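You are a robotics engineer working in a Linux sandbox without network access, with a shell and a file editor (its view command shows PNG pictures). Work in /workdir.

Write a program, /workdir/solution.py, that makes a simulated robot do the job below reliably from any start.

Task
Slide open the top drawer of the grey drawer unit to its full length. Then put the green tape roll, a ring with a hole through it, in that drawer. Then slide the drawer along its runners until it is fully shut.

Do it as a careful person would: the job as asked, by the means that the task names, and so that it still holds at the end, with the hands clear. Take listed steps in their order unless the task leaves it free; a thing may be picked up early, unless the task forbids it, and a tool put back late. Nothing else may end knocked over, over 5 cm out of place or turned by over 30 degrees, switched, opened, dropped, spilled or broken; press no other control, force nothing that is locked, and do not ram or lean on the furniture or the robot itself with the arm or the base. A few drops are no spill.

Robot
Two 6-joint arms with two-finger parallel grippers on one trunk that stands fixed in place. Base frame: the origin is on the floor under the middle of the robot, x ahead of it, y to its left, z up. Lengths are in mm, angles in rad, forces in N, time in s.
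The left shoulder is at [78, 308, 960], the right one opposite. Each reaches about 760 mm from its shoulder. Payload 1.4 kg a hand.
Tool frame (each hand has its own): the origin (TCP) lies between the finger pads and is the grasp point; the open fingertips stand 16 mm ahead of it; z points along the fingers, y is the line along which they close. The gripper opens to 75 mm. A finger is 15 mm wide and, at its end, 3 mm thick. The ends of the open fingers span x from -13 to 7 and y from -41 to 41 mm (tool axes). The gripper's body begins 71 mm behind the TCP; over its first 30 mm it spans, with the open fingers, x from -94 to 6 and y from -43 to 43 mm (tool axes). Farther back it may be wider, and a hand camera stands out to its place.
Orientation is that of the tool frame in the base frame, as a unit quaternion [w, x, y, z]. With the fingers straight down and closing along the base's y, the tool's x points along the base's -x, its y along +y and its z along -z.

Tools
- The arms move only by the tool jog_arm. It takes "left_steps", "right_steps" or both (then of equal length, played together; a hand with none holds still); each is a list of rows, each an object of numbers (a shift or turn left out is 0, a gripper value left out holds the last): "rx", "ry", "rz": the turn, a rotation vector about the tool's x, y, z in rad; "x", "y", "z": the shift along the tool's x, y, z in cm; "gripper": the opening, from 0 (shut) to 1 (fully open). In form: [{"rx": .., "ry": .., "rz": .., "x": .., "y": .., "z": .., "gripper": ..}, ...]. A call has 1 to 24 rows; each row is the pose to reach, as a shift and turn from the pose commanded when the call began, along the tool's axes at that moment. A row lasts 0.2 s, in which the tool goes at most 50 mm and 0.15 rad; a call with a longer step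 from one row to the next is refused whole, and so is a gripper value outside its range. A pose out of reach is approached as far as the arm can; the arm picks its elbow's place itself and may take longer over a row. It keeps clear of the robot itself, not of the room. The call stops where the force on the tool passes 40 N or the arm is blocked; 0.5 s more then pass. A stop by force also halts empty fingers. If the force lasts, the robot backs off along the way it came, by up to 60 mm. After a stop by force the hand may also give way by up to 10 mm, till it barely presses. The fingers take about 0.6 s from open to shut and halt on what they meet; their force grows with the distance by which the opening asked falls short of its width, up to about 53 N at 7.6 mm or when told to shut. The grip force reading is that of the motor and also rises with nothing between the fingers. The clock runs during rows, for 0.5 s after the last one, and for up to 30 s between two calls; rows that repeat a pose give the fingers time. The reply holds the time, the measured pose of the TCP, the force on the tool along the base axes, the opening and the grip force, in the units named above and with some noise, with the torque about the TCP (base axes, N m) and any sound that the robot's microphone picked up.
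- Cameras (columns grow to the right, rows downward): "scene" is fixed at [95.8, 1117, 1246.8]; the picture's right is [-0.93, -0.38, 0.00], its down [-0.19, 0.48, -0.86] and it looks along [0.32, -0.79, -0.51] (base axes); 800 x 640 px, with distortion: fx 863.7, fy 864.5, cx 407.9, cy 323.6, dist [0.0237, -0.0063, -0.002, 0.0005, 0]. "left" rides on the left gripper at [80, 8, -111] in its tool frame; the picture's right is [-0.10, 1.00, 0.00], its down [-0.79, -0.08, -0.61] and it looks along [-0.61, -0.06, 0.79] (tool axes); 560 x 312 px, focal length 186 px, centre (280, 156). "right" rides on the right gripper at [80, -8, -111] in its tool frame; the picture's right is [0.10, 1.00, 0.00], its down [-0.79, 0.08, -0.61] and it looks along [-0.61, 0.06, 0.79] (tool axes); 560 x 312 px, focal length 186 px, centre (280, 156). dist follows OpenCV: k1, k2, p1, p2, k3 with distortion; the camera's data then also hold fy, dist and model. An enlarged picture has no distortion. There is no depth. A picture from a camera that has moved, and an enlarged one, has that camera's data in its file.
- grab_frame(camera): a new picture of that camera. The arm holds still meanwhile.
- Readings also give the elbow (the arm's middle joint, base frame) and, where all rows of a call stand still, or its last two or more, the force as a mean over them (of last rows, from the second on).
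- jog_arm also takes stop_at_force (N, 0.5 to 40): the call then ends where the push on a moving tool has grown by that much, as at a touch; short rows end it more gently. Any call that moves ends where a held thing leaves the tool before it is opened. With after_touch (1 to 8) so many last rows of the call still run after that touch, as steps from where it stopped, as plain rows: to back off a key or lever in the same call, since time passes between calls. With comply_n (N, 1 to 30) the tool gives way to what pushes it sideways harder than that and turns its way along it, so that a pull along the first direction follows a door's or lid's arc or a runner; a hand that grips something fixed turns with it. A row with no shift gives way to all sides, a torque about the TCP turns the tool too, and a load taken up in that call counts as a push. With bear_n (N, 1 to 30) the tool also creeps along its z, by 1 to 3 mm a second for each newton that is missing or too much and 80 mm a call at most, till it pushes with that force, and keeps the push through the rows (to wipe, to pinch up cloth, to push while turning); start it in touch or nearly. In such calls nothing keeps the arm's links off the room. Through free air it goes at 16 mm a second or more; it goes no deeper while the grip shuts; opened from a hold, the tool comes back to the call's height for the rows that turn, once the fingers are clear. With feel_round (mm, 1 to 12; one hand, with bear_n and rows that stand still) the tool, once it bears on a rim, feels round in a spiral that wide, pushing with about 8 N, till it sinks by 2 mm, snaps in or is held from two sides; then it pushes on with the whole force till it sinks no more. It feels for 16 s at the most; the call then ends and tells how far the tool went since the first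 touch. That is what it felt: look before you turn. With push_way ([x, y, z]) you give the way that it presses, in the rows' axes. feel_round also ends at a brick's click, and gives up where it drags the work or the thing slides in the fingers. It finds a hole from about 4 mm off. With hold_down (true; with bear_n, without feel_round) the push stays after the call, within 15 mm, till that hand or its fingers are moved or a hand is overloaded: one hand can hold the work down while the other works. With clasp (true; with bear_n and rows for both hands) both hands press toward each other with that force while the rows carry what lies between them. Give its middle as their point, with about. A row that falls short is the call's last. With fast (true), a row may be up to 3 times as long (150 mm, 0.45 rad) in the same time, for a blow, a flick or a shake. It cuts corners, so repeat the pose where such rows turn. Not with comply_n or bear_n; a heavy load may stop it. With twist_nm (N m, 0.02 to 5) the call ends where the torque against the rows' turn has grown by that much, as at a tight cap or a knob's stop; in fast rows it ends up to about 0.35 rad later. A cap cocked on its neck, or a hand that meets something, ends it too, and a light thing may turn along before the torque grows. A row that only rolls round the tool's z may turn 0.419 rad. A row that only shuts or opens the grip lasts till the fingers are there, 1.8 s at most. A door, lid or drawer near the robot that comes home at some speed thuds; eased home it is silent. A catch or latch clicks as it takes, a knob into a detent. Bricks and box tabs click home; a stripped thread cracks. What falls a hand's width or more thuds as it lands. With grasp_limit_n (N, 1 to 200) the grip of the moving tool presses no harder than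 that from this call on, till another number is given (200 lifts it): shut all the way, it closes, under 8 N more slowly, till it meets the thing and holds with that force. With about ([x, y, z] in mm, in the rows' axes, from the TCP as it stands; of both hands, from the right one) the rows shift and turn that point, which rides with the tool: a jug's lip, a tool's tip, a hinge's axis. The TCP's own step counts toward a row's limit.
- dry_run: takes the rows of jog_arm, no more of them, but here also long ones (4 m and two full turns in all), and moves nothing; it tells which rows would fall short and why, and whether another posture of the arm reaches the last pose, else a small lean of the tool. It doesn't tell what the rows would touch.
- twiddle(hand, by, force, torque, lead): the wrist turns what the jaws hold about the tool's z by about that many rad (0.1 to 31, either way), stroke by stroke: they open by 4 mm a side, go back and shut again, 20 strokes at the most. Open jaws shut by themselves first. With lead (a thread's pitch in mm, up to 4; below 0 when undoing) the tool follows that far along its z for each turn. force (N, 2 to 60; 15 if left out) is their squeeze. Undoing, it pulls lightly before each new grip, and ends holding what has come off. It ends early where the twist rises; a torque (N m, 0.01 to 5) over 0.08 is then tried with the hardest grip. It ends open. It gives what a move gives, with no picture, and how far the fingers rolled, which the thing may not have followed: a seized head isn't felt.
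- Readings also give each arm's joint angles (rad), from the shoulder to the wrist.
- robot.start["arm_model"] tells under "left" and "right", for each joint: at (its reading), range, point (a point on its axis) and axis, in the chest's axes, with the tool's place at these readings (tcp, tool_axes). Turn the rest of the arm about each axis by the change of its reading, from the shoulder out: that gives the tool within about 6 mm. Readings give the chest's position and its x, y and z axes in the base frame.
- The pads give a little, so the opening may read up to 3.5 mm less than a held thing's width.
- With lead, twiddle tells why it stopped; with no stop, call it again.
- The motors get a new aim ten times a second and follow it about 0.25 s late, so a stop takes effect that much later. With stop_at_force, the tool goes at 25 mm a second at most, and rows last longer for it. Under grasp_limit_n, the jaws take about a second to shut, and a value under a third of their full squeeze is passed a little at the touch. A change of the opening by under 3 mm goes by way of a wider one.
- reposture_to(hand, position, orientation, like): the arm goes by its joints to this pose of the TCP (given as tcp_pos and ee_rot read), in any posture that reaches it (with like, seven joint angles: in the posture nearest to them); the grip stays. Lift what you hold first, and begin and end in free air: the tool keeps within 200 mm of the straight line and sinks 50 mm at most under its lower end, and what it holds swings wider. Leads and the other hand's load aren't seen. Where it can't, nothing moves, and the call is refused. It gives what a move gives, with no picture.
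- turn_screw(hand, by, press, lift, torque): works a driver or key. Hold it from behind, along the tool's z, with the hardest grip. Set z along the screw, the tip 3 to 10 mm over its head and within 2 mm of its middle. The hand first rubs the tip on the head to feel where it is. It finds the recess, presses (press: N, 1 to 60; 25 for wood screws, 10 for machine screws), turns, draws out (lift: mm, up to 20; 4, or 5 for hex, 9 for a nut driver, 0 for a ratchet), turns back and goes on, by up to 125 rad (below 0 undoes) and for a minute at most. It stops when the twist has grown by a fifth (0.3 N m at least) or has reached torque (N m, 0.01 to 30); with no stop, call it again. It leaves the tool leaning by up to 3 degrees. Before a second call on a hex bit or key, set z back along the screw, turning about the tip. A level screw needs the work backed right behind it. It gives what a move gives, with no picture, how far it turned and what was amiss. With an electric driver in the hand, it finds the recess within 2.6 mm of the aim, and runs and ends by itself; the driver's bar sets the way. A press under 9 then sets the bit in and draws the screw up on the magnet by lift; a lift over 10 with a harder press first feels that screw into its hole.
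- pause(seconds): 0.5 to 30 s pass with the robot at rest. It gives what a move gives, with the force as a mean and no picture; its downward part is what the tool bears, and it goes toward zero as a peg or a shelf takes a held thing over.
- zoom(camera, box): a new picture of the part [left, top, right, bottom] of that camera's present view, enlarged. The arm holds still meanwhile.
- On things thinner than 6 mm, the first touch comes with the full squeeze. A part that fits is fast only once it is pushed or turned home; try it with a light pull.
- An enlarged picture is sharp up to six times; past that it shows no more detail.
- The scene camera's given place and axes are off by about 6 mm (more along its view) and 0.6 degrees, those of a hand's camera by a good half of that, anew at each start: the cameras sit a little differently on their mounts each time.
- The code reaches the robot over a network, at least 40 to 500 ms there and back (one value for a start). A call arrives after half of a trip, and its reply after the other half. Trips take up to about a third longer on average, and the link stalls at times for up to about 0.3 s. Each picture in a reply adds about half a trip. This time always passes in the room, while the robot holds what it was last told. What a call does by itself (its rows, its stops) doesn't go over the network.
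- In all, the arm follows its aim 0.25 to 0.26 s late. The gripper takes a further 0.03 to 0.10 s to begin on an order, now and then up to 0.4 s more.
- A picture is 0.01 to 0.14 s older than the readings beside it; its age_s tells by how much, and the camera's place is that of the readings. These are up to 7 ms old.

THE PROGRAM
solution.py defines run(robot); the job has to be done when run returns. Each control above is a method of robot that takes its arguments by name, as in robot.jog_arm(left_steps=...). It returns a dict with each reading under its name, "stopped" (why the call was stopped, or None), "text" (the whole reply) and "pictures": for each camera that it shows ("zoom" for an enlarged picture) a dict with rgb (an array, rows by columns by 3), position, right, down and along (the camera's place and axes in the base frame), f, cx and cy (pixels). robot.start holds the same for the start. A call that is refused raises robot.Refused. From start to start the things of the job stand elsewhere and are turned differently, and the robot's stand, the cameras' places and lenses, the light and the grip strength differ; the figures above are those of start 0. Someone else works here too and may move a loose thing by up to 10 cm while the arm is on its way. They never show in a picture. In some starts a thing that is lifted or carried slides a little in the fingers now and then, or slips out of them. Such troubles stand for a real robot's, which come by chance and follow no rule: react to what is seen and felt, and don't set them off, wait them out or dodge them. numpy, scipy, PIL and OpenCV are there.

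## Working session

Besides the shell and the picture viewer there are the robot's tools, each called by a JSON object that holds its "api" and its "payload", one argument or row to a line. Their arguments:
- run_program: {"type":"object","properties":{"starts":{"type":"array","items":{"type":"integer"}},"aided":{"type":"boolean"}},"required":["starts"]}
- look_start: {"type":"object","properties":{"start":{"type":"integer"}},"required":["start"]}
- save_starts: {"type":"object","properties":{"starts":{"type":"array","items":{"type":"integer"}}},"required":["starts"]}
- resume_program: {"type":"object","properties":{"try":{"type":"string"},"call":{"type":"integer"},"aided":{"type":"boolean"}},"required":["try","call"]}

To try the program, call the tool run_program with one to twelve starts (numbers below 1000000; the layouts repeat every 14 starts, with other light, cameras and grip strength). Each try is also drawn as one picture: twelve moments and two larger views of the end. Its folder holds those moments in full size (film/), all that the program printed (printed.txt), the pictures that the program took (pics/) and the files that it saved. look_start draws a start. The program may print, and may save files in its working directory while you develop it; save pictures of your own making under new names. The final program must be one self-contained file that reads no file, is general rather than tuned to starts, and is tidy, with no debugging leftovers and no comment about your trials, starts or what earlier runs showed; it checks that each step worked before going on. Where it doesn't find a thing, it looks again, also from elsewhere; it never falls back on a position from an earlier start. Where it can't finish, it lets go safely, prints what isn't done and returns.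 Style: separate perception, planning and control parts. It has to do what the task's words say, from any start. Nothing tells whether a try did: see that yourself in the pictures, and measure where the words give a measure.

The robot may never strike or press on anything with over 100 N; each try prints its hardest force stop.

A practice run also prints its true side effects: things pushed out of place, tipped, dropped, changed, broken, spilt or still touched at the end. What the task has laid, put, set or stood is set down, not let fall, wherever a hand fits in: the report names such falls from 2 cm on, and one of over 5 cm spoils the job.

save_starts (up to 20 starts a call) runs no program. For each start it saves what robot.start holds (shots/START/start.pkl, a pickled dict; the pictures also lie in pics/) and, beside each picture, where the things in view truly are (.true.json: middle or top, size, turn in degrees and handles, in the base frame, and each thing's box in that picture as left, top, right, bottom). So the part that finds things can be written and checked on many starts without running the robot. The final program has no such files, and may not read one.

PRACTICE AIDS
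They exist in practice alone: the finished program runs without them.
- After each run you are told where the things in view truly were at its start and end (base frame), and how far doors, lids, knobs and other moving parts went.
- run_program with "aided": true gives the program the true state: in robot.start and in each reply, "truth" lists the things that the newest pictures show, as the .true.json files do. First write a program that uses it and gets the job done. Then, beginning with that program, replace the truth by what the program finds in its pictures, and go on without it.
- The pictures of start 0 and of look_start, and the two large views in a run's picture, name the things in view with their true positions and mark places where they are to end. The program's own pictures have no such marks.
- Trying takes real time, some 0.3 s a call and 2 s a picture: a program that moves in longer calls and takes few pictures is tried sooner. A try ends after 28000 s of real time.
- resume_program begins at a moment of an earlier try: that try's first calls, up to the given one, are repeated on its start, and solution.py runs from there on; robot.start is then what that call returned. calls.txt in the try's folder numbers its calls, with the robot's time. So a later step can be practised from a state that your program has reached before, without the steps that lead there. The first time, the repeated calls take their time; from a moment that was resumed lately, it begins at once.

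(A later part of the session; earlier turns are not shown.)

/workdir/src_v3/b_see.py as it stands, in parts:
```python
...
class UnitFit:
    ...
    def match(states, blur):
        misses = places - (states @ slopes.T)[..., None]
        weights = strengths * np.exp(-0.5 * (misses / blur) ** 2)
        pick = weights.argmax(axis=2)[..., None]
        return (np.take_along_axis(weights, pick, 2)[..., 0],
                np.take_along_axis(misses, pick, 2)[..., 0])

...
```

```bash
cd /workdir; cat src/e_job.py
```

```text
# ======================================================================================
# The job
# ======================================================================================

class Job:
    """The steps of the job. Poses here are in the unit frame."""

    def __init__(self, robot):
        self.robot = robot
        self.survey = Survey()
        self.arms = {side: Arm(robot, side) for side in ("left", "right")}
        chest = np.array(robot.start["chest position"])
        self.planners = {side: Planner(side, ArmModel(robot.start["arm_model"][side], chest), self.survey)
                         for side in self.arms}
        self.side, self.parked, self.misses = None, set(), Counter()
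        self.tray = self.wide_view = self.held = None

    # ---- The working arm ----

    @property
    def arm(self):
        return self.arms[self.side]

    @property
    def planner(self):
        return self.planners[self.side]

    @property
    def tool(self):
        return self.survey.in_unit(self.side, self.arm.tool)

    @property
    def here(self):
        return self.survey.in_unit(self.side, self.arm.here)

    def move(self, *stops, **options):
        self.arm.move([self.survey.as_read(self.side, stop) for stop in stops], **options)

    def travel(self, goal, width=None):
        """Go to a pose by a way that keeps clear of the unit and the robot; out of a tight spot, back first."""
        for _ in range(3):
            here = self.here
            for stops in itertools.islice(self.planner.ways(here, goal, max(width or 0, self.arm.width)), 8):
                if self.arm.can_pass(self.survey.as_read(self.side, np.array(stops))):
                    return self.move(*stops, width=width)
            room, room_behind = self.planner.margins([here, backed(here, 40)], self.arm.width)
            if room >= min(room_behind, 10):
                break
            self.move(backed(here, 40), step=10.0, within=15.0)
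        raise Trouble(f"no clear way for the {self.side} arm")

    def go_home(self):
        self.travel(self.survey.in_unit(self.side, self.arm.home), FULL_OPENING)

    def use(self, side):
        """Work with one arm from now on, with the other folded out of its way."""
        for other in set(self.arms) - {side} - self.parked:
            if other == self.side:
                self.go_home()
            arm = self.arms[other]
            parking = self.planners[other].parking(self.survey.in_unit(other, arm.home))
            arm.move([raised(arm.here, 900.0), self.survey.as_read(other, parking)], 45.0, 30.0)
            self.parked.add(other)
        self.side = side
        if side in self.parked:
            self.arm.move([raised(self.arm.home, 900.0)], 45.0, 30.0)
            self.parked.remove(side)

    def plan_with_either(self, plan):
        """Make a plan with the working arm or else the other one, and take that arm."""
        for side in sorted(self.arms, key=lambda side: side != self.side):
            result = plan(self.planners[side])
            if result is not None:
                self.use(side)
                return result
        return None

    # ---- Looking ----

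    def look(self):
        """Take a picture and fit the unit to it. Tells whether the fit is good."""
        survey = self.survey
        self.wide_view = view = self.arm.view()
        doubts = survey.doubts(self.side, view.tool)
        if survey.opening_doubt < Survey.LOST:
            fit = fit_unit(view, UnitFit(self.tool, survey.opening), *doubts, survey.opening_doubt)
        else:
            fit = search_drawer(view, self.tool, *doubts)
        if fit is None or fit.score < 40 or fit.share < 0.5:
            return False
        survey.add(self.side, view.tool, fit.tool)
        survey.opening, survey.opening_doubt = fit.opening, min(survey.opening_doubt, 10.0)
        return True

    def look_from(self, goal, width=None):
        """Go to a pose and look; if the unit is not made out, again from close by."""
        for aside in ((0, 0, 0), (0, 0, 25), (15, 20, 45), (15, -20, 45)):
            self.travel(shifted(goal, aside), width)
            if self.look():
                return
        raise Trouble("the drawer unit was not made out")

    def look_toward(self, point):
        """Look at a point from above it. Tells whether the arm has a pose for that."""
        goal = self.planner.view_of(point, 370.0)
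        if goal is not None:
            self.travel(goal, FULL_OPENING)
            self.look()
        return goal is not None

    def find_unit(self):
        for swing, lean in ((0.0, 0.0), (0.0, 0.3), (0.6, 0.2), (-0.6, 0.2), (0.0, -0.25)):
            sightings = []
            for side, arm in self.arms.items():
                if swing or lean:
                    arm.move([pose(leaning(swing, lean), arm.home[:3, 3] + 30 * Z)], within=40.0)
                view = arm.view()
                sightings.append((search_unit(view) or UnitFit(view.tool, 0.0), side, view.tool))
            fit, side, reading = max(sightings, key=lambda entry: entry[0].merit())
            if fit.score > 45 and fit.share > 0.6:
                self.survey.add(side, reading, fit.tool)
                self.survey.errors.clear()
                return
        raise Trouble("the drawer unit was not found")

    def look_into_drawer(self, x):
        """Look down on the drawer from high over a place along its way."""
        goal = self.planner.tray_view(x)
        if goal is None:
            raise Trouble("no place to look into the drawer from")
        self.look_from(goal, 0.0)
        return self.wide_view, self.tool @ self.wide_view.mount

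    def tape_in(self, view):
        return find_tape(view, self.tool @ view.mount, self.survey.opening)

    def locate_tape(self):
        """Find the roll: from here, by the scene camera, then from over the top and the tray."""
        tape = self.tape_in(self.arm.view())
        if tape is None:
            rows, columns = self.robot.start["pictures"]["scene"]["rgb"].shape[:2]
            view = View(self.robot.zoom(camera="scene", box=[0, 0, columns, rows])["pictures"]["zoom"])
            tape = find_tape(view, inverse(self.survey.unit) @ view.camera, self.survey.opening)
        for target in ((-150, 0, TOP), (100, 0, TRAY_FLOOR), (-250, 0, TOP), (280, 0, TRAY_FLOOR)):
            if tape is None and self.look_toward(np.array(target)):
                tape = self.tape_in(self.wide_view)
        if tape is None:
            raise Trouble("the green tape roll was not found")
        floor = TOP if tape.centre[2] > (TOP + TRAY_RIM) / 2 else TRAY_FLOOR
        return Tape(np.r_[tape.centre[:2], floor + TAPE_HEIGHT / 2], Z)

    def close_view(self, point):
        """An enlarged picture around a point given in the tool frame."""
        return self.arm.view(self.wide_view.project(self.wide_view.mount, point), 2.0)

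    def sight_tape(self, expected):
        """The roll seen from close by. Raises Trouble if it is not about where expected."""
        view = self.close_view(apply(inverse(self.tool), expected.centre))
        tape = find_tape_near(view, self.tool @ view.mount, expected, 5.0, 0.03)
        if tape is None:
            raise Trouble("the roll is not where it was seen")
        return tape

    # ---- Sliding the drawer ----

    def take_hold(self, hold):
        """Grip the drawer. Gives the place along the hold where that was."""
        survey = self.survey

        def place():
            return survey.opening if hold.start is None else hold.start

        if self.side not in survey.errors:
            options = [backed(hold.at(place()), distance) for distance in (130, 110, 90, 70)]
            self.look_from(options[np.minimum(self.planner.margins(options), 10).argmax()], FULL_OPENING)
        if hold.start is None and survey.opening_doubt > 5:
            self.look_from(raised(backed(hold.at(place()), hold.depth), PANEL_TOP + 45), hold.width)
            survey.opening_doubt = 4.0
        self.look_from(backed(hold.at(place()), hold.depth), hold.width)
        try:
            self.move(backed(hold.at(place()), hold.depth - 25), step=12.0, within=3.0)
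            self.move(hold.at(place()), step=8.0, within=4.0)
            if not 7 < self.arm.set_fingers(0.0) < hold.thickness + 6:
                raise Trouble("the grip on the drawer missed")
        except Trouble:
            self.let_go(hold)
            raise
        self.arm.relax()
        return place()

    def let_go(self, hold):
        self.arm.set_fingers(hold.width)
        self.move(backed(self.here, hold.depth), step=15.0, within=9.0)

    def slide(self, sense, room):
        """Take the held drawer out (1) or in (-1), no farther than room. Tells whether it met its stop.

        It starts and ends in small steps, felt one by one. The arm's links run ahead with the aim, so
        the aim stops short of a straight arm, and on the way out it is held to the room.
        """
        arm, survey = self.arm, self.survey
        way, begun, clicks = sense * survey.unit[:3, 0], arm.tool[:3, 3], arm.clicks
        whole = survey.full_opening() - survey.opening if sense > 0 else survey.opening
        went, running_lag = 0.0, 32.0
        while (spare := min(room - went - (arm.lag @ way if sense > 0 else 0.0),
                            self.planner.model.reach_along(arm.aim, way, Planner.FAR_STRETCH))) > 5:
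            left, caught = whole - went, sense > 0 and survey.opening + went < 15
            if caught:
                advance, step = 55.0, 2.5
            elif left > 45 and went > 8:
                advance, step = left - 30, 10.0
            else:
                advance, step = np.clip((27 + arm.force @ way) / 1.6, 5.0, 12.0), 2.5
            advance, before = min(advance, spare), went
            in_reach = arm.push(way * advance, step)
            went = (arm.tool[:3, 3] - begun) @ way
            if arm.width < 5:
                raise Trouble("the drawer slipped from the fingers")
            if sense < 0 and arm.clicks > clicks:
                arm.push(way * 6, 2.0)
                return True
            if went > 10 and went - before > 0.7 * advance:
                running_lag = arm.lag @ way
            stalled = arm.lag @ way > running_lag + (15 if sense > 0 and left <= 45 else 24)
            if stalled or -arm.force @ way > 22 or np.linalg.norm(arm.force) > 30:
                return left <= 45
            if not in_reach:
                break
        return False

    def choose_hold(self, sense):
        """The best hold for a stroke. The working arm comes first, a spot that gave trouble last."""
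        options = [(hold.worth + 800 * (side == self.side) - 500 * self.misses[side, hold.spot], side, hold)
                   for side, planner in self.planners.items()
                   for hold in planner.holds(sense, self.survey.in_unit(side, self.arms[side].tool))]
        if not options:
            raise Trouble("no hold on the drawer is in reach")
        return max(options, key=lambda option: option[0])[1:]

    def stroke(self, sense):
        """One stroke out (sense 1) or in (-1). Tells whether the drawer came to its stop."""
        survey = self.survey
        if survey.opening_doubt >= Survey.LOST and self.side is not None:
            self.look_into_drawer(TRAVEL / 3)
        side, hold = self.choose_hold(sense)
        try:
            self.use(side)
            room = hold.room(sense, self.take_hold(hold))
            begun = self.tool[0, 3]
            try:
                return self.slide(sense, room)
            finally:
                self.arm.relax()
                survey.opening = float(np.clip(survey.opening + self.tool[0, 3] - begun, 0, TRAVEL))
                survey.opening_doubt = 10.0
                self.let_go(hold)
        except Trouble:
            self.misses[side, hold.spot] += 1
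            survey.opening_doubt = Survey.LOST
            raise

    def open_drawer(self):
        if not any(self.stroke(1) for _ in range(6)):
            raise Trouble("the drawer did not come to its stop")
        views = [self.look_into_drawer(share * (TRAY_FRONT + self.survey.opening)) for share in (0.55, 0.25)]
        full = self.survey.full_opening()
        if self.survey.opening < full - 10:
            raise Trouble(f"the drawer is only {self.survey.opening:.0f} mm open")
        if full < TRAVEL - 10:
            print(f"  the robot's column stops the drawer about {full:.0f} of {TRAVEL:.0f} mm out")
        self.survey.opening, self.survey.opening_doubt = full, 2.0
        self.tray = TrayMap(full)
        for view, camera in views:
            self.tray.add(view, camera)

    def shut_drawer(self):
        for _ in range(6):
            if self.stroke(-1) or self.survey.opening < 30:
                self.look_from(self.here)
                if self.survey.opening < 4:
                    return
        raise Trouble(f"the drawer is still {self.survey.opening:.0f} mm open")

    # ---- Moving the roll ----

    def close_in(self, tape, goal, distances):
        """Approach a pose that was planned for the roll, and follow what the camera shows of the roll."""
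        offset = goal[:3, 3] - tape.centre
        for distance in distances:
            tape = self.sight_tape(tape)
            goal = pose(goal[:3, :3], tape.centre + offset)
            if not np.isfinite(self.planner.margins(goal, stretch=Planner.FULL_STRETCH)[0]):
                raise Trouble("the roll lies farther off than it seemed")
            self.move(backed(goal, distance), step=8.0, within=2.0)
        return tape, goal

    def drag_nearer(self, tape, press):
        """Draw a roll that lies too far for a grasp closer, with the fingertips in its hole."""
        hook = self.plan_with_either(lambda planner: planner.hook(tape.centre))
        spot = self.planner.nearer_spot(tape.centre)
        if hook is None or spot is None:
            self.look_toward(tape.centre)
            raise Trouble("the roll lies beyond the fingertips' reach")
        self.travel(backed(hook, 60), 0.0)
        self.look()
        try:
            tape, _ = self.close_in(tape, shifted(hook, Z * 6), (22.0, 0.0))
            way = self.survey.unit[:3, :3] @ (spot - tape.centre) * (1, 1, 0)
            self.arm.push(-Z * press, 4.0)
            self.arm.push(way, 5.0)
            self.arm.push(Z * press, 6.0)
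        finally:
            self.rise()

    def rise(self):
        above = shifted(self.here, Z * 25)
        self.move(above, backed(above, 45), step=10.0, within=12.0)

    def pick(self, tape):
        """Grasp the roll and lift it a little. Tells whether it was near enough for that."""
        tray = self.tray if tape.centre[2] < TRAY_RIM else None
        grasp = self.plan_with_either(lambda planner: planner.grasp(tape.centre, tray))
        if grasp is None:
            return False
        self.travel(backed(grasp, 70), FULL_OPENING)
        self.look()
        try:
            tape, grasp = self.close_in(tape, grasp, (28.0, 0.0))
            held = self.sight_tape(tape).seen_from(inverse(self.tool))
            if np.linalg.norm(held.centre - apply(inverse(grasp), tape.centre)) > 9:
                raise Trouble("the roll is not well between the fingers")
            if self.arm.set_fingers(0.0) < 2 * TAPE_RADIUS - 9:
                raise Trouble("the grasp on the roll missed")
        except Trouble:
            self.release()
            raise
        self.held = Tape(held.centre * (1, 0, 1), held.axis)
        self.carry(shifted(self.here, Z * 24), step=5.0, within=10.0)
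        return True

    def carry(self, *stops, **options):
        """Move with the roll, and see how it sits in the fingers then."""
        try:
            self.move(*stops, **options)
        finally:
            if self.arm.width < TAPE_RADIUS:
                self.held = None
        if self.held is None:
            raise Trouble("the roll slipped from the fingers")
        view = self.close_view(self.held.centre)
        self.held = find_tape_near(view, view.mount, self.held, 15.0, 0.2) or self.held

    def release(self):
        self.arm.set_fingers(FULL_OPENING)
        self.held = None
        self.rise()

    def lower_onto(self, floor):
        tape = self.held.seen_from(self.tool)
        self.move(shifted(self.here, Z * (floor - 2 + tape.half_height() - tape.centre[2])), step=5.0)
        self.release()

    def lay_in_drawer(self):
        here = self.here
        rest = self.planner.set_down(here[:3, :3], self.held, self.tray)
        if rest is None:
            raise Trouble("no free place in the drawer is in reach")
        over = raised(shifted(rest, Z * 80), here[2, 3])
        level = raised(here, over[2, 3])
        inward = shifted(level, Y * (np.clip(level[1, 3], -110, 110) - level[1, 3]))
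        self.carry(level, inward, over, shifted(rest, Z * 25), step=18.0)
        self.look()
        self.move(shifted(rest, Z * 15), step=8.0, within=4.0)
        self.lower_onto(TRAY_FLOOR)

    def stow_tape(self):
        for press in (18.0, 24.0, 30.0, 30.0):
            if self.held is not None:
                break
            tape = self.locate_tape()
            if not self.pick(tape):
                if tape.centre[2] < TRAY_RIM:
                    print("  the roll lies in the drawer where it can't be grasped, so it stays there")
                    return
                self.drag_nearer(tape, press)
        if self.held is None:
            raise Trouble("the roll stays out of reach")
        self.lay_in_drawer()
        if self.locate_tape().centre[2] > TRAY_RIM:
            raise Trouble("the roll is not in the drawer")

    # ---- All steps ----

    def clear_hand(self):
        if self.held is not None:
            self.lower_onto(TOP if self.held.seen_from(self.tool).centre[0] < FRONT else TRAY_FLOOR)
        if self.side is not None:
            self.go_home()

    def attempt(self, step, tries):
        for _ in range(tries):
            try:
                step()
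                return True
            except (Trouble, self.robot.Refused) as trouble:
                print(f"  {trouble}")
        return False

    def run(self):
        steps = [("find the drawer unit", self.find_unit, 1),
                 ("open the top drawer fully", self.open_drawer, 4),
                 ("put the green tape roll in the drawer", self.stow_tape, 8),
                 ("shut the drawer", self.shut_drawer, 4)]
        while steps and self.attempt(*steps[0][1:]):
            print(f"Done: {steps.pop(0)[0]}")
        self.attempt(self.clear_hand, 2)
        for name, _, _ in steps:
            print(f"Not done: {name}")


def run(robot):
    Job(robot).run()
```

```bash
cd /workdir; cat dev/tr.sh; head -90 runs/042_start65/trace.txt | cut -c1-260
```

```text
# tr.sh run from to : trace lines between two call numbers
awk -v a=$2 -v b=$3 '$1+0>=a&&$1~/^[0-9]+$/{on=1} $1+0>b&&$1~/^[0-9]+$/{exit} on' /workdir/runs/$1*/trace.txt | sed 's/(the readings are.*//; s/approached as far as the arm can//; s/np.float64//g' | cut -c1-200
>> stroke 1
>> choose_hold 1
 HOLD right -15.0 190.0 [0. 0. 516.] [-0.57, 0.0, -0.82] [0.0, 1.0, -0.0] None
3 t16 l 6 [329.2 -324.5 998.6] lag [4. 1.2 1.4] [0.1 0.3 0.2] F [-2 2 2] w 75.2 
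>> take_hold
5 t21 r 17 [76.9 0.7 625.6] lag [-2.3 -0.7 -3.1] [0.4 -0.2 -0.4] F [3 3 4] w 75.1 
6 FIT score 102 share 0.73 open -0.0 true 0.0 chg [0.4 -1.1 -0.4] [2.5 13.4 0.4 -0. ] yaw 179.3 mount [1.8 -0.8 -1.7]
8 t25 r 3 [29. -4.7 567.7] lag [1.4 4.4 -8.2] [-0.4 0.2 -0.4] F [5 3 7] w 37.9 
9 t26 r 1 [32. 0.6 558.8] lag [0.9 3.8 -5.9] [-0.1 -0. -0.2] F [3 2 5] w 37.9 
10 FIT score 118 share 0.73 open 0.1 true 0.0 chg [-0.2 -0.1 0.5] [-0.6 -2.3 -2.5 0.1] yaw -179.5 mount [1.8 -0.8 -1.7]
11 t29 r 2 [14.1 -1.1 540.1] lag [4.1 5. -5.5] [-0.5 0.6 -0.1] F [7 4 7] w 37.9 
12 t30 r 1 [21.3 2.8 535.2] lag [0. 2.2 -0.2] [0.1 0.2 0.2] F [-1 -1 -1] w 37.9 
13 t31 r 1 [22.7 3.5 534.6] lag [-5. -1.1 5.2] [0.7 0. 0.3] F [2 1 0] w 37.9 
14 t32 r 1 [18.5 1.1 538.1] lag [-5.2 -1.5 6.5] [0.7 0. 0.3] F [1 2 0] w 37.9 
15 t34 r 4 [-1.8 -8. 542.7] lag [-3.3 6.5 -20.3] [1.4 -2.1 1.5] F [15 3 18] w 38.0 
16 t36 r 4 [-1.5 -9.1 541.3] lag [-1.8 15.6 -45.6] [1.3 -6.2 3.9] F [21 0 27] w 38.0 
17 t38 r 8 [2.8 -4.6 535.8] lag [-4.5 -2.7 1.7] [0.6 -1.3 1.2] F [-6 -4 -7] w 38.0 
18 t39 r 1 [2.7 -5.7 535.1] lag [-4.4 -1.6 2.4] [0.6 -0.8 1. ] F [-2 -3 -2] w 38.0 
19 t41 r 4 [34.8 -5.5 575.4] lag [-4.9 -1.8 7.2] [1.1 -0.1 0.6] F [-6 -2 -6] w 38.0 
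!! take_hold the right arm did not reach its goal
!! stroke the right arm did not reach its goal
>> stroke 1
>> look_into_drawer 151.67
21 t45 r 11 [151.1 51.3 721.7] lag [0.4 1.8 -2.8] [-0.6 0. 0.5] F [7 5 3] w 0.1 
22 FIT score 130 share 0.81 open -0.0 true -0.0 chg [-0.3 0.5 -0.9] [-1.1 1. 2. -0. ] yaw -179.5 mount [1.8 -0.8 -1.7]
22 FIT score 127 share 0.81 open 0.0 true -0.0 chg [-0.3 0.5 -0.9] [-1. 1. 2. -35.] yaw -179.5 mount [1.8 -0.8 -1.7]
22 FIT score 117 share 0.68 open 50.0 true -0.0 chg [-0.5 0.4 -0.8] [-2.1 2.6 2.1 -20. ] yaw -179.5 mount [1.8 -0.8 -1.7]
22 FIT score 97 share 0.66 open 68.0 true -0.0 chg [-0.5 0.5 -0.7] [-1.2 4.4 2.6 -37. ] yaw -179.5 mount [1.8 -0.8 -1.7]
22 FIT score 77 share 0.55 open 119.0 true -0.0 chg [0. 1.2 -1.2] [0. 0.3 -0.3 -21. ] yaw -179.5 mount [1.8 -0.8 -1.7]
22 FIT score 68 share 0.53 open 137.2 true -0.0 chg [-0.5 0.9 -0.8] [-3.3 0.7 -2.8 -37.8] yaw -179.5 mount [1.8 -0.8 -1.7]
22 FIT score 71 share 0.45 open 216.0 true -0.0 chg [-0.7 0.7 -0.7] [-2.7 3.9 -0.7 6. ] yaw -179.5 mount [1.8 -0.8 -1.7]
22 FIT score 75 share 0.43 open 295.4 true -0.0 chg [-0.5 1.4 -0.8] [-1.9 3.5 -3.8 50.4] yaw -179.5 mount [1.8 -0.8 -1.7]
22 FIT score 81 share 0.45 open 294.3 true -0.0 chg [-0.9 0.5 -0.5] [-7.3 -1.7 -6. 14.3] yaw -179.5 mount [1.8 -0.8 -1.7]
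22 FIT score 81 share 0.43 open 300.8 true -0.0 chg [-0.4 0.7 -0.8] [-2. 2.3 -0.2 -14.2] yaw -179.5 mount [1.8 -0.8 -1.7]
22 FIT score 78 share 0.40 open 351.3 true -0.0 chg [-0.7 0.9 -0.7] [-2.7 3.7 -2. 1.3] yaw -179.5 mount [1.8 -0.8 -1.7]
22 FIT score 77 share 0.40 open 352.9 true -0.0 chg [-0.7 0.7 -0.7] [-2.8 3.4 -0.8 -32.1] yaw -179.5 mount [1.8 -0.8 -1.7]
22 FIT score 72 share 0.36 open 389.0 true -0.0 chg [-0. 1. -1.1] [0.3 1.1 1.8 -31. ] yaw -179.5 mount [1.8 -0.8 -1.7]
22 FIT score 76 share 0.35 open 447.7 true -0.0 chg [-0.7 0.8 -0.7] [-3. 3.6 -1.9 -7.3] yaw -179.5 mount [1.8 -0.8 -1.7]
>> choose_hold 1
 HOLD right -20.0 170.0 [0. 0. 516.] [-0.64, 0.0, -0.77] [0.0, 1.0, -0.0] None
>> take_hold
24 t66 r 8 [37.5 2.8 618.4] lag [-2. -1. -2.7] [0.5 0.2 -0.1] F [3 3 4] w 38.1 
25 FIT score 113 share 0.76 open 0.4 true -0.0 chg [0.6 -0.5 0.4] [0.3 2.6 -0.3 0.4] yaw -179.6 mount [1.8 -0.8 -1.7]
27 t69 r 3 [31.3 -2.4 560.7] lag [3.5 2.8 -5.5] [0.1 0.2 -0.1] F [5 3 7] w 38.1 
28 FIT score 123 share 0.75 open 0.5 true -0.0 chg [-0.2 0.1 0.2] [-1.5 1.3 -2. 0.1] yaw -179.5 mount [1.8 -0.8 -1.7]
29 t72 r 2 [21.1 -3.4 539.1] lag [2.2 6.2 -5.7] [-0.6 0.5 -0.3] F [4 3 6] w 38.1 
30 t73 r 1 [18.6 1. 538.9] lag [3.4 5.2 -5.6] [-0.6 0.4 -0.2] F [-1 -1 -2] w 38.1 
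31 t74 r 4 [1.6 2.2 515.7] lag [2.2 3.1 -5.3] [-0.7 0.2 -0.3] F [4 2 5] w 38.1 
32 t76 r 1 [0.2 1.9 516.4] lag [3.7 3.4 -6. ] [-0.6 -0. -0.1] F [4 2 5] w 11.9 
>> slide 1 169.53
33 t81 r 22 [46.9 -1.9 515.9] lag [12. 7.1 -5.5] [-2. 2.1 0.1] F [-6 -2 0] w 11.9 
34 t84 r 12 [158.8 -4.4 514.9] lag [11.2 9.2 -4.2] [-1.4 2.2 -0. ] F [-4 -1 0] w 11.9 
35 t86 r 3 [157.6 -3.5 515.3] lag [2.4 0.7 -4.7] [-1.1 0.1 0. ] F [3 3 4] w 11.9 
36 t88 r 1 [157.5 -3.3 515.6] lag [2.6 0.5 -5. ] [-1.2 0.2 0.1] F [0 0 0] w 37.5 
37 t89 r 4 [199.6 0.8 545.8] lag [-4.2 -3.7 7. ] [0.9 -0.3 0.8] F [-1 0 -4] w 37.5 
38 t90 r 1 [191. -6.1 559.6] lag [-2.4 -0.8 5.1] [0.1 0.2 0.1] F [0 0 -6] w 37.5 
>> stroke 1
>> choose_hold 1
 HOLD right 140.0 385.0 [-52.5 0. 546. ] [-0.0, 0.0, -1.0] [0.0, 1.0, -0.0] None
>> take_hold
40 t95 r 9 [106.1 -0.9 618.3] lag [0.6 2.5 -3.5] [-0.4 0. 0.3] F [9 5 5] w 65.6 
41 FIT score 94 share 0.66 open 149.9 true 155.4 chg [-0.5 0.4 0. ] [-3.5 -0.9 -2. -8. ] yaw -179.5 mount [1.8 -0.8 -1.7]
43 t98 r 1 [95.4 -0.3 619.1] lag [2.6 2.8 -4.7] [-0.7 0.4 0.3] F [5 2 3] w 65.6 
44 FIT score 90 share 0.60 open 148.1 true 155.4 chg [-0.2 0.2 0. ] [-1.2 -0.3 -1.8 -1.9] yaw -179.5 mount [1.8 -0.8 -1.7]
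45 t100 r 3 [97.9 0.3 593.6] lag [0.3 2.5 -5.3] [0. 0.1 0. ] F [3 2 3] w 65.6 
46 t102 r 6 [93.6 -1.4 545.3] lag [2.2 3.8 -4.6] [-0.6 0.4 0. ] F [3 1 1] w 65.6 
47 t104 r 1 [97.1 -0.9 544.6] lag [-1.3 3.4 -3.9] [0.3 0.1 0.3] F [5 3 4] w 30.1 
>> slide 1 236.94
48 t106 r 5 [101.5 -3. 544.9] lag [6.3 5.5 -4.2] [-0.6 1. 1. ] F [-9 -4 0] w 30.1 
49 t108 r 5 [109.7 -3.6 544.8] lag [9.4 6. -4.1] [-0.7 1.4 1.1] F [-8 -4 0] w 30.1 
50 t113 r 22 [328.1 -7.2 546.3] lag [8. 9.5 -3.3] [-0.3 1.8 1. ] F [-5 1 3] w 30.1 
51 t114 r 2 [327.7 -7.3 546.3] lag [1.3 2.3 -3.9] [0.3 0.8 0.8] F [-1 5 3] w 30.1 
52 t116 r 1 [327.3 -7.5 546.4] lag [1.7 2.4 -4. ] [0.3 1. 1. ] F [-1 0 0] w 65.7 
53 t118 r 5 [329.3 -3.6 610.9] lag [-1. -1.9 3.7] [0.5 -0. 0. ] F [-2 -1 -4] w 65.7 
>> stroke 1
>> choose_hold 1
 HOLD right 85.0 375.0 [0. 172. 536.] [-0.0, 0.0, -1.0] [1.0, -0.0, -0.0] 160.0
>> take_hold
55 t125 r 18 [155.3 172.3 594.5] lag [4.7 -0.3 -3.6] [0.1 0.7 0.7] F [5 1 3] w 52.1 
56 FIT score 84 share 0.74 open 378.6 true 378.6 chg [-0.1 0.3 -0.6] [0. -3.4 5.8 0. ] yaw -179.6 mount [1.8 -0.8 -1.7]
57 t128 r 3 [164.6 170. 565.7] lag [0.1 1.7 -3.3] [0.1 0.2 -0.1] F [3 0 2] w 52.1 
58 t129 r 1 [157.4 171.6 565.8] lag [2.7 2.1 -3.1] [0.2 0.6 -0.1] F [3 0 3] w 52.1 
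59 t130 r 4 [161.9 172.4 537.2] lag [0.8 1.7 -4.2] [0.1 0.2 -0.1] F [3 -1 3] w 52.1 
60 t132 r 1 [161.7 172. 536.9] lag [1. 2.1 -3.9] [0.3 0. 0. ] F [1 0 2] w 11.9 
>> slide 1 215.0
61 t134 r 5 [163. 171.3 536.7] lag [11.7 2.8 -3.7] [0.3 1.8 0.4] F [-1 -1 3] w 11.9 
62 t135 r 5 [163.8 171.9 536.6] lag [22.9 2.2 -3.6] [0.4 3.9 0.2] F [-6 -1 -1] w 11.9 
63 t137 r 5 [170.1 171.2 536.6] lag [28.6 2.9 -3.6] [0.4 4.9 0.2] F [-6 -1 0] w 11.9 
64 t139 r 4 [204.8 171.5 535.8] lag [31.9 2.6 -2.9] [0.4 5.3 0.1] F [-5 -2 0] w 11.9 
65 t141 r 5 [214. 171.9 535.5] lag [34.7 2.3 -2.7] [0.4 5.5 0.1] F [-5 -3 0] w 11.9 
```

```bash
cd /workdir; sh dev/tr.sh 042_start308 60 115; ls runs/042_start308; cat runs/042_start308/printed.txt
```

```text
60 t105 l 1 [209.1 -51.3 723.4] lag [-0.7 2.9 4.5] [-0.5 -0.8 0.6] F [1 -2 0] w 0.1 
61 FIT score 160 share 0.76 open 459.1 true 455.0 chg [2.6 -2.7 -0. ] [7.2 -2. -3.1 10.9] yaw -133.7 mount [-0.2 5.9 -0.4]
>> look_into_drawer 97.76
63 t109 l 4 [97. -47.1 727.6] lag [0.3 -3. -2.5] [-0.1 0.5 0.6] F [1 -5 1] w 0.1 
64 t110 l 1 [97.1 -48.9 724.7] lag [0.9 -5.4 -4.6] [0.1 0.7 0.5] F [0 1 2] w 0.1 
65 FIT score 178 share 0.80 open 462.4 true 455.0 chg [-0.2 0.9 -0.2] [-1.8 -4.3 0.9 3.3] yaw -133.8 mount [-0.2 5.9 -0.4]
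>> locate_tape
66 TAPE None true (([-216.4, -172.5, 609. ]), 0) (([154.1, -9.9, 500. ]), 0)
67 TAPE (([-191.3, -139.6, 607.1]), [-0.02, -0.07, 1.0]) true (([-216.4, -172.5, 609. ]), 0) (([154.1, -9.9, 500. ]), 0)
>> pick
 grasp left [-191.9 -141. 620. ] lean 0 az 69
69 t115 l 11 [-198. -142. 695.] lag [6.4 -1. -6. ] [1. -0.2 0.4] F [1 0 2] w 74.9 
70 t116 l 1 [-187.1 -145.2 683.8] lag [1.6 3.2 0.2] [-0. -0.4 0.1] F [-2 0 -1] w 74.9 
71 t117 l 1 [-192.4 -141.6 690.9] lag [2.6 3.3 -1.3] [0.3 -0.3 0.1] F [4 -2 2] w 74.9 
72 FIT score 66 share 0.66 open 455.8 true 455.0 chg [-2.6 1.4 0.5] [-0.6 -20.2 3.8 0.8] yaw -134.1 mount [-0.2 5.7 -0.6]
73 TAPE None true (([-216.4, -172.5, 609. ]), 0)
74 t119 l 1 [-193.2 -161.4 694.9] lag [2.8 3.1 -1.5] [0.4 -0.4 0.1] F [5 -2 2] w 74.9 
75 t122 l 8 [-188.4 -162.7 754.8] lag [-2.3 3.9 8.9] [-0.9 -0.5 0. ] F [-5 2 -3] w 74.9 
!! pick the roll is not where it was seen
>> locate_tape
76 TAPE (([-214.2, -172.5, 616.2]), [-0.01, -0.1, 1.0]) true (([-216.4, -172.5, 609. ]), 0)
>> pick
 grasp left [-210.6 -173.5 621.3] lean 15 az 164
78 t126 l 17 [-192.3 -173.7 691.3] lag [-1.3 -2.7 1.5] [-0.3 -0.4 -0.5] F [-4 1 -1] w 74.9 
79 FIT score 17 share 0.58 open 455.8 true 455.0 chg [-0.1 0.1 -0. ] [-1.9 -10. 5.3 0. ] yaw -135.5 mount [-0.1 5.5 -0.7]
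80 TAPE (([-210.1, -164.6, 605.2]), [0.09, -0.03, 1.0]) true (([-216.4, -172.5, 609. ]), 0)
81 t129 l 7 [-200.1 -169.3 649.7] lag [-0.7 -1. -4.2] [-0.3 -0.3 -0.3] F [8 -3 3] w 74.9 
82 t130 l 1 [-202.3 -168.1 644.4] lag [2.1 -0.5 -4.5] [-0.3 0.2 -0.2] F [0 -1 0] w 74.9 
83 t131 l 1 [-201.2 -167.4 643.2] lag [3.5 -0.7 -3.7] [-0.4 0.4 -0.3] F [-7 1 -2] w 74.9 
84 TAPE None true (([-142.1, -154.9, 609. ]), 0)
85 t132 l 1 [-200.7 -167.5 642.8] lag [3. -0.6 -3.3] [-0.4 0.3 -0.3] F [-2 0 1] w 74.9 
86 t134 l 9 [-190.1 -170.3 707.7] lag [-0.3 -0.6 6.2] [-0.4 -0.2 -0.2] F [-1 -1 -1] w 74.9 
!! pick the roll is not where it was seen
>> locate_tape
87 TAPE (([-134.3, -144.8, 606.6]), [0.04, -0.1, 0.99]) true (([-142.1, -154.9, 609. ]), 0)
>> pick
 grasp left [-132.9 -145.4 620. ] lean 0 az 158
89 t136 l 3 [-135.7 -145.8 698. ] lag [2.2 0. -3.6] [-0.2 0.2 0.4] F [11 -5 4] w 74.9 
90 t137 l 1 [-135.9 -143.6 693.1] lag [5.2 -1.7 -6.7] [-0.2 0.8 0.2] F [0 -2 2] w 74.9 
91 FIT score 68 share 0.80 open 455.8 true 455.0 chg [-0.5 -0.8 -0.3] [-7.5 -8.1 0.4 0. ] yaw -135.5 mount [-0.1 5.5 -0.7]
92 TAPE (([-141.3, -154.3, 611.9]), [0.08, -0.05, 1.0]) true (([-142.1, -154.9, 609. ]), 0)
93 t141 l 6 [-140.6 -154.6 650.7] lag [5.9 -2. -6.9] [0.1 0.8 0.1] F [4 -2 4] w 74.9 
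94 TAPE (([-142.6, -154.7, 610.2]), [0.07, -0.04, 1.0]) true (([-142.1, -154.9, 609. ]), 0)
95 t143 l 4 [-136.3 -157. 619. ] lag [1. -0.3 -5.2] [0.1 -0.1 -0. ] F [5 -2 3] w 74.9 
96 t143 l 1 [-142.9 -154. 619.8] lag [2.6 -1.5 -4.2] [0.1 0.4 0.1] F [4 -2 3] w 74.9 
97 t144 l 1 [-141.2 -155.1 618.7] lag [2.5 -1.7 -2.3] [0.1 0.3 0.1] F [-1 1 -1] w 74.9 
98 t145 l 1 [-140.3 -155. 618.4] lag [1.5 -1.8 -0.3] [0.1 0.3 -0. ] F [-2 2 -1] w 74.9 
99 t146 l 1 [-139.1 -156. 617.9] lag [-0.4 -1. 1.8] [-0.1 -0. 0.1] F [-9 3 -3] w 74.9 
100 TAPE (([-144.3, -155.4, 609.9]), [0.06, -0.04, 1.0]) true (([-142.1, -154.9, 609. ]), 0)
101 t148 l 1 [-138.3 -156.6 617.9] lag [-1.2 -0.5 1.8] [0.1 -0.3 0.1] F [0 0 0] w 60.2 
102 t150 l 5 [-136.7 -157.1 635.9] lag [-2.8 0.1 7.8] [-0.1 -0.7 0.1] F [-7 4 -5] w 60.2 
103 HELD (([-5. , -0.3, 7.4]), [0.05, 0.02, -1.0]) guess [-5. 0. 8.] [0.07, 0.01, -1.0]
>> lay_in_drawer
 set_down left [87.6 -98.2 508.6] lean 0 az 158
104 t156 l 23 [89. -99.4 535.2] lag [1. 0.3 -2.7] [0.4 0.1 0.1] F [1 -1 4] w 60.2 
105 HELD (([-7.4, -1.7, 9.7]), [0.11, 0.05, -0.99]) guess [-5. -0.3 7.4] [0.05, 0.02, -1.0]
106 FIT score 79 share 0.69 open 455.8 true 455.0 chg [1. -0.8 0.4] [3.3 -0.9 2. 0. ] yaw -135.8 mount [-0.1 5.5 -0.7]
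107 t158 l 2 [86. -95.4 523.9] lag [2.6 -2.5 -3. ] [-0.5 0.3 0.4] F [1 -2 4] w 60.2 
>> lower_onto 490.0
108 t159 l 3 [85.9 -95.1 510.3] lag [2.7 -2.8 -2.3] [-0.5 0.1 0.4] F [2 -1 4] w 60.2 
109 t160 l 1 [85.6 -94.9 510.3] lag [2.9 -3. -2.3] [-0.4 0.3 0.3] F [0 -1 3] w 75.1 
110 t163 l 8 [88.6 -97.1 574.2] lag [-1.3 1.8 4.2] [-0.2 -0.2 0.2] F [-3 0 -4] w 75.1 
>> locate_tape
111 TAPE (([78.4, -91. , 495.3]), [0.24, -0.13, 0.96]) true (([75. , -93.3, 500. ]), 0) (([154.1, -9.9, 500. ]), 0)
>> stroke -1
>> choose_hold -1
 HOLD left 100.0 275.0 [0. -172. 536.] [0.2, -0.0, -0.98] [0.98, -0.0, 0.2] 275.0
>> take_hold
113 t167 l 11 [263.6 -168.2 592.7] lag [0.7 -3.1 -1.6] [-0.5 0. 0.1] F [0 2 2] w 52.1 
114 FIT score 66 share 0.67 open 455.3 true 455.0 chg [1. 0.9 -0.2] [-0.3 1.2 1.6 -0.4] yaw -135.8 mount [-0.1 5.5 -0.7]
115 t170 l 3 [267.7 -173.7 564.4] lag [2. -1.4 -0.6] [-0.2 0.1 -0.2] F [1 1 5] w 52.1 
calls.txt
film
film.png
pics
printed.txt
rec.pkl
solution.py
trace.txt
Done: find the drawer unit
Done: open the top drawer fully
  the roll is not where it was seen
  the roll is not where it was seen
Done: put the green tape roll in the drawer
Done: shut the drawer
```

```bash
cd /workdir; ls dev; cat dev/build.sh; cat dev/trace.py 2>/dev/null | head -120; ls runs | wc -l
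```

```text
ba.py
ba2.py
build.sh
common.py
cramp.py
drop.py
dv.py
e1.py
e2.py
e3.py
e4.py
e5.py
e6.py
e7.py
e8.py
ed.py
far.py
final_v1.py
final_v2.py
final_v3.py
fing.py
lib0.py
lost.py
lst.py
m1.py
reach.py
s0.png
s1.png
s2.png
sheet.py
show.sh
stuck.py
stuck2.py
t1.py
t10.py
t11.py
t12.pkl
t12.py
t13.py
t14.py
t14_000.pkl
t14_110.pkl
t15.py
t16.pkl
t16.py
t17.py
t18.py
t19.py
t2.py
t20.pkl
t20.py
t21.py
t22.py
t22_F.pkl
t22_FS.pkl
t23.py
t24.py
t3.py
t4.py
t5.py
t6.py
t7.py
t8.pkl
t8.py
t9.py
tile.py
tr.sh
trace.py
v.png
cd /workdir; cat src/[a-e]_*.py > solution.py; [ "$1" = clean ] || cat dev/trace.py >> solution.py; python3 -m py_compile solution.py && rm -rf __pycache__


# ---- development trace ----
import pickle as _pk, time as _tm
np.set_printoptions(precision=1, suppress=True, linewidth=170)
_LOG=open('trace.txt','w'); _REC=[]; _JOB=[]; _TU=[]
def _log(*a): print(re.sub(r' +',' ',' '.join(map(str,a))).replace('[ ','[').replace('array',''),file=_LOG,flush=True)
def _truth(r):
    t=r.get('truth') or []; t=t['things'] if isinstance(t,dict) else t
    return {x['name']+('' if x['name']!='insulating tape' else str(x['centre'])):x for x in t}
def _lag(side,l,r,U):
    a=_JOB[0].arms[side].aim@pose(turn([l['rx'],l['ry'],l['rz']]),np.array([l['x'],l['y'],l['z']])*10); q=r[side+'_ee_rot']
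    return 'lag',U[:3,:3].T@(a[:3,3]-r[side+'_tcp_pos']),np.degrees(turn_vector(Rotation.from_quat([*q[1:],q[0]]).as_matrix().T@a[:3,:3]))
class _Spy:
    def __init__(s,robot): s._r=robot; s.start=robot.start; s.Refused=robot.Refused; s.n=0; s.truth=None
    def __getattr__(s,name):
        def call(**k):
            s.n+=1; r=getattr(s._r,name)(**k)
            if name=='jog_arm':
                s.last=r
                side='left' if 'left_steps' in k else 'right'; rows=k[side+'_steps']; l=rows[-1]
                ex=[x for x in r['text'].split('\n') if not x.startswith(('left_','right_','t:','chest','stop')) and 'joints allow' not in x]
                U=_JOB[0].survey.unit
                _log(s.n,'t%.0f'%r['t'],side[0],len(rows),_JOB[0].survey.in_unit(side,pose(Rotation.from_quat(np.roll(r[side+'_ee_rot'],-1)).as_matrix(),r[side+'_tcp_pos']))[:3,3],*_lag(side,l,r,U),'F',(U[:3,:3].T@r[side+'_contact_force']).round().astype(int),'w',r[side+'_gripper_width'],r['stopped'] or '',ex or '')
            elif name=='dry_run':
                if 'short' in r['text']: _log(s.n,'dry',r['text'][24:130])
            else: s.truth=_truth(r)
            return r
        return call
def _wrap(name,show):
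    f=globals()[name]
    def g(*a,**k):
        r=f(*a,**k); show(r,*a,**k); return r
    globals()[name]=g
def _pack(v): return dict(png=cv2.imencode('.png',v.rgb)[1],**{k:x for k,x in vars(v).items() if k not in('rgb','shade','hidden','colours')},hid=cv2.imencode('.png',v.hidden)[1])
def _fit(r,v,guess,*d):
    j=_JOB[0]
    if j.side is None: return
    now=j.robot.truth.get('top drawer unit drawer',{}).get('now')
    _REC.append(dict(n=j.robot.n,q=j.robot.last[j.side+'_joint angles'],side=j.side,now=now,kind='unit',view=_pack(v),guess=vars(guess),doubt=d,fit=r and vars(r)))
    c=r.change_from(guess) if r else np.zeros(7)
    _log(j.robot.n,'  FIT',r and 'score %.0f share %.2f open %.1f'%(r.score,r.share,r.opening),'true',now,'chg',np.degrees(c[:3]),c[3:],'yaw %.1f'%np.degrees(azimuth_of(j.survey.unit[:,0])),'mount',j.arm.mount_error)
def _tape(r,v,cam,*a):
    j=_JOB[0]; _REC.append(dict(n=j.robot.n,kind='tape',view=_pack(v),cam=cam,args=a,fit=r and vars(r)))
    tr=[(apply(inverse(_TU[0]),x['centre']),x['tilt']) for k,x in j.robot.truth.items() if k.startswith('insul')]
    _log(j.robot.n,'  TAPE',r and (r.centre,r.axis.round(2).tolist()),'true',*tr)
def _held(r,v,cam,guess,hd,td):
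    if td<0.1: return _tape(r,v,cam,_JOB[0].survey.opening)
    j=_JOB[0]; _REC.append(dict(n=j.robot.n,kind='held',view=_pack(v),guess=vars(guess),fit=r and vars(r)))
    _log(j.robot.n,'  HELD',r and (r.centre,r.axis.round(2).tolist()),'guess',guess.centre,guess.axis.round(2).tolist())
_wrap('fit_unit',_fit); _wrap('find_tape',_tape); _wrap('find_tape_near',_held)
def _note(cls,name):
    f=getattr(cls,name)
    def g(s,*a,**k):
        if cls is Job: _log('>>',name,*[round(x,2) for x in a if np.isscalar(x)])
        try: r=f(s,*a,**k)
        except Trouble as e: _log('!!',name,e); raise
        if name=='choose_hold': _log('   HOLD',r[0],r[1].low,r[1].high,r[1].origin[:3,3],r[1].origin[:3,2].round(2).tolist(),r[1].origin[:3,0].round(2).tolist(),r[1].start)
        if isinstance(r,np.ndarray) and r.ndim==2: _log('   ',name,s.side,r[:3,3],'lean %.0f az %.0f'%(np.degrees(np.arccos(min(1,-r[2,2]))),np.degrees(azimuth_of(-r[:,0]))))
        return r
    setattr(cls,name,g)
for _n in('stroke','choose_hold','take_hold','slide','look_into_drawer','locate_tape','drag_nearer','pick','lay_in_drawer','lower_onto','clear_hand'): _note(Job,_n)
for _n in('grasp','hook','set_down'): _note(Planner,_n)
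def run(robot):
    t=_truth(robot.start).get('top drawer unit drawer')
    if t: a=normed(t['axis']); _TU.append(pose(np.array([a,np.cross(Z,a),Z]).T,np.array(t['handles'][0])*(1,1,0)))
    j=Job(_Spy(robot)); _JOB.append(j)
    try: j.run()
    finally:
        _pk.dump(dict(rec=_REC,tray=j.tray and vars(j.tray),unit=j.survey.unit,true=_TU,model=robot.start['arm_model']),open('rec.pkl','wb')); _log('cpu',_tm.process_time())
186
```

```bash
cd /workdir; cat > dev/t25.py <<'EOF'
import re,glob,numpy as np
rows=[]
for f in sorted(glob.glob('runs/0[234]*/trace.txt')):
    L=open(f).read().split('\n')
    for i,l in enumerate(L):
        if not l.startswith(' HOLD'): continue
        m=re.findall(r'\[([^\]]*)\]',l)
        if len(m)<3: continue
        o=np.array(m[0].split(),float); z=np.array(m[1].split(','),float); x=np.array(m[2].split(','),float); y=np.cross(z,x)
        j=i+1; blk=[]
        while j<len(L) and not L[j].startswith(('>> slide','!!','>> stroke')): blk.append(L[j]); j+=1
        k=[n for n,b in enumerate(blk) if ' FIT ' in b]
        if not k: continue
        mv=[]
        for b in blk[k[-1]+1:]:
            m=re.match(r'\d+ t\d+ [lr] (\d+) \[([^\]]*)\] lag \[([^\]]*)\].*F \[([^\]]*)\] w ([\d.]+)',b)
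            if m: mv.append((int(m[1]),np.array(m[2].split(),float),np.array(m[3].split(),float),np.array(m[4].split(),float)))
        op=float(re.search(r'open (-?[\d.]+)',blk[k[-1]])[1])
        fin=[n for n,a in enumerate(mv) if n>0 and a[0]>=3]
        if not fin: continue
        n=fin[0]
        kind='bar' if o[0]==0 and o[1]==0 else 'front' if o[0]<0 else 'wall'
        g=o+np.array([op,0,0]) if kind!='wall' else o+np.array([float(l.split()[-1]),0,0])
        dep=72-25 if kind=='front' else 30
        rows.append((f[5:20],kind,n-1,(mv[0][1]-g+dep*z)@y,np.linalg.norm(mv[0][1]-g+dep*z),(mv[n-1][1]-g)@y,(mv[n][1]-g)@y,(mv[n][1]-g)@z,np.linalg.norm(mv[n][3])))
for kind in('bar','front','wall'):
  for c in range(4):
    r=np.array([a[3:] for a in rows if a[1]==kind and min(a[2],3)==c])
    if len(r): print(kind,c,len(r),'rms',np.sqrt((r**2).mean(0)).round(1),'max',abs(r).max(0).round(1))
for a in rows:
    if abs(a[6])>7 or a[7]<-9 or a[8]>18: print(a[:3],np.round(a[3:],1))
EOF
python3 dev/t25.py
```

```text
bar 0 82 rms [1.2 1.9 1.2 1.  0.7 7.5] max [ 2.7  3.   2.7  2.4  2.2 15.4]
bar 1 49 rms [2.9 4.2 1.1 1.5 0.9 6.5] max [ 5.8  6.4  2.8  3.6  1.9 13. ]
bar 2 4 rms [ 3.   9.7  6.2  7.9 19.9  6.4] max [ 5.2 18.  12.  14.9 39.7  9.4]
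bar 3 4 rms [ 2.7  3.4  1.9  9.4 11.  13.7] max [ 3.4  3.6  2.5 16.8 20.8 23.6]
front 0 29 rms [1.4 2.1 1.4 1.1 1.1 6.9] max [ 2.4  3.   2.4  2.4  2.  11.5]
front 1 37 rms [2.2 6.6 1.3 0.8 0.8 6.1] max [ 6.1 13.5  2.8  3.2  2.2  9.5]
front 2 29 rms [ 2.5 10.1  1.   2.3  1.1  5.7] max [ 5.1 15.6  2.6  5.   2.9  9.2]
front 3 11 rms [ 2.1 10.5  0.7  0.6 18.6 11.7] max [ 4.7 13.7  1.8  1.4 44.7 25.7]
wall 0 66 rms [1.3 2.1 1.3 1.  0.9 4.4] max [ 2.5  3.   2.5  2.1  3.  10. ]
wall 1 51 rms [2.8 4.2 0.9 1.4 1.2 4.5] max [5.5 6.5 2.5 3.7 2.7 9.4]
wall 2 4 rms [2.4 4.9 0.7 1.4 1.2 5.3] max [3.5 6.3 1.3 2.2 1.7 8.6]
wall 3 9 rms [ 6.3 11.1  1.3  2.7  3.7  6.7] max [ 9.9 15.9  2.3  4.2  5.5 10.7]
('033_start216/tr', 'bar', 2) [ -0.7  18.   12.   14.9 -39.7   9.4]
('035_start12/tra', 'front', 4) [  4.7   5.    1.8   0.4 -44.7  25.7]
('035_start4/trac', 'front', 4) [ -0.1   9.9  -0.8  -0.5 -41.   24.4]
('042_start65/tra', 'bar', 3) [ -2.3   3.3   2.5 -16.8 -20.8  23.6]
```

```bash
cd /workdir; sed -i 's/self.move(backed(hold.at(place()), hold.depth - 25), step=12.0, within=3.0)/self.move(backed(hold.at(place()), hold.depth - 25), step=12.0, within=5.0)/' src/e_job.py; grep -n "hold.depth - 25" src/e_job.py; sh dev/build.sh clean; awk 'length>112{print FILENAME": "FNR": "length}' solution.py; wc -l solution.py; python3 -m pyflakes solution.py 2>&1 | head; grep -n -i -E "open\(|pickle|truth|trace|debug|start [0-9]|todo" solution.py; cp solution.py dev/final_v4.py; diff dev/final_v3.py solution.py; tail -5 solution.py
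```

```text
181:            self.move(backed(hold.at(place()), hold.depth - 25), step=12.0, within=5.0)
1540 solution.py
python3.13: No module named pyflakes
644c644
<         self.errors[side] = pose(true[:3, :3] @ reading[:3, :3].T, true[:3, 3] - reading[:3, 3])
---
>         self.errors[side] = reading, true[:3, :3] @ reading[:3, :3].T, true[:3, 3] - reading[:3, 3]
646,647c646,658
<     def error(self, side):
<         return self.errors.get(side, np.eye(4))
---
>     def novelty(self, side, readings):
>         """How unlike poses are to the one at which the arm's error was last seen (0 to 1)."""
>         last = self.errors[side][0]
>         distance = np.linalg.norm(readings[..., :3, 3] - last[:3, 3], axis=-1)
>         cosine = ((readings[..., :3, :3] * last[:3, :3]).sum(axis=(-1, -2)) - 1) / 2
>         return np.minimum(1.0, distance / 600 + np.arccos(np.clip(cosine, -1, 1)) / 3)
> 
>     def error(self, side, readings):
>         """The turn and shift from readings to the true poses. The shift holds only near where it was seen."""
>         if side not in self.errors:
>             return np.eye(3), 0.0
>         _, axes, shift = self.errors[side]
>         return axes, np.multiply.outer(np.interp(self.novelty(side, readings), (0.15, 0.6), (1.0, 0.2)), shift)
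653,655c664,665
<         distance, angle = gap_between(self.sightings[-1][0], reading)
<         change = min(1.0, distance / 600 + angle / 3)
<         return 0.015 + 0.025 * change, 4.0 + 8.0 * change
---
>         novelty = self.novelty(side, reading)
>         return 0.015 + 0.025 * novelty, 4.0 + 4.0 * novelty
658,659c668,669
<         error = self.error(side)
<         return inverse(self.unit) @ pose(error[:3, :3] @ reading[:3, :3], reading[:3, 3] + error[:3, 3])
---
>         axes, shift = self.error(side, reading)
>         return inverse(self.unit) @ pose(axes @ reading[:3, :3], reading[:3, 3] + shift)
662,664c672,674
<         error, result = self.error(side), self.unit @ poses
<         result[..., :3, :3] = error[:3, :3].T @ result[..., :3, :3]
<         result[..., :3, 3] -= error[:3, 3]
---
>         result = self.unit @ poses
>         result[..., :3, :3] = self.error(side, result)[0].T @ result[..., :3, :3]
>         result[..., :3, 3] -= self.error(side, result)[1]
1289c1299
<             self.move(backed(hold.at(place()), hold.depth - 25), step=12.0, within=3.0)
---
>             self.move(backed(hold.at(place()), hold.depth - 25), step=12.0, within=5.0)
            print(f"Not done: {name}")


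def run(robot):
    Job(robot).run()
```

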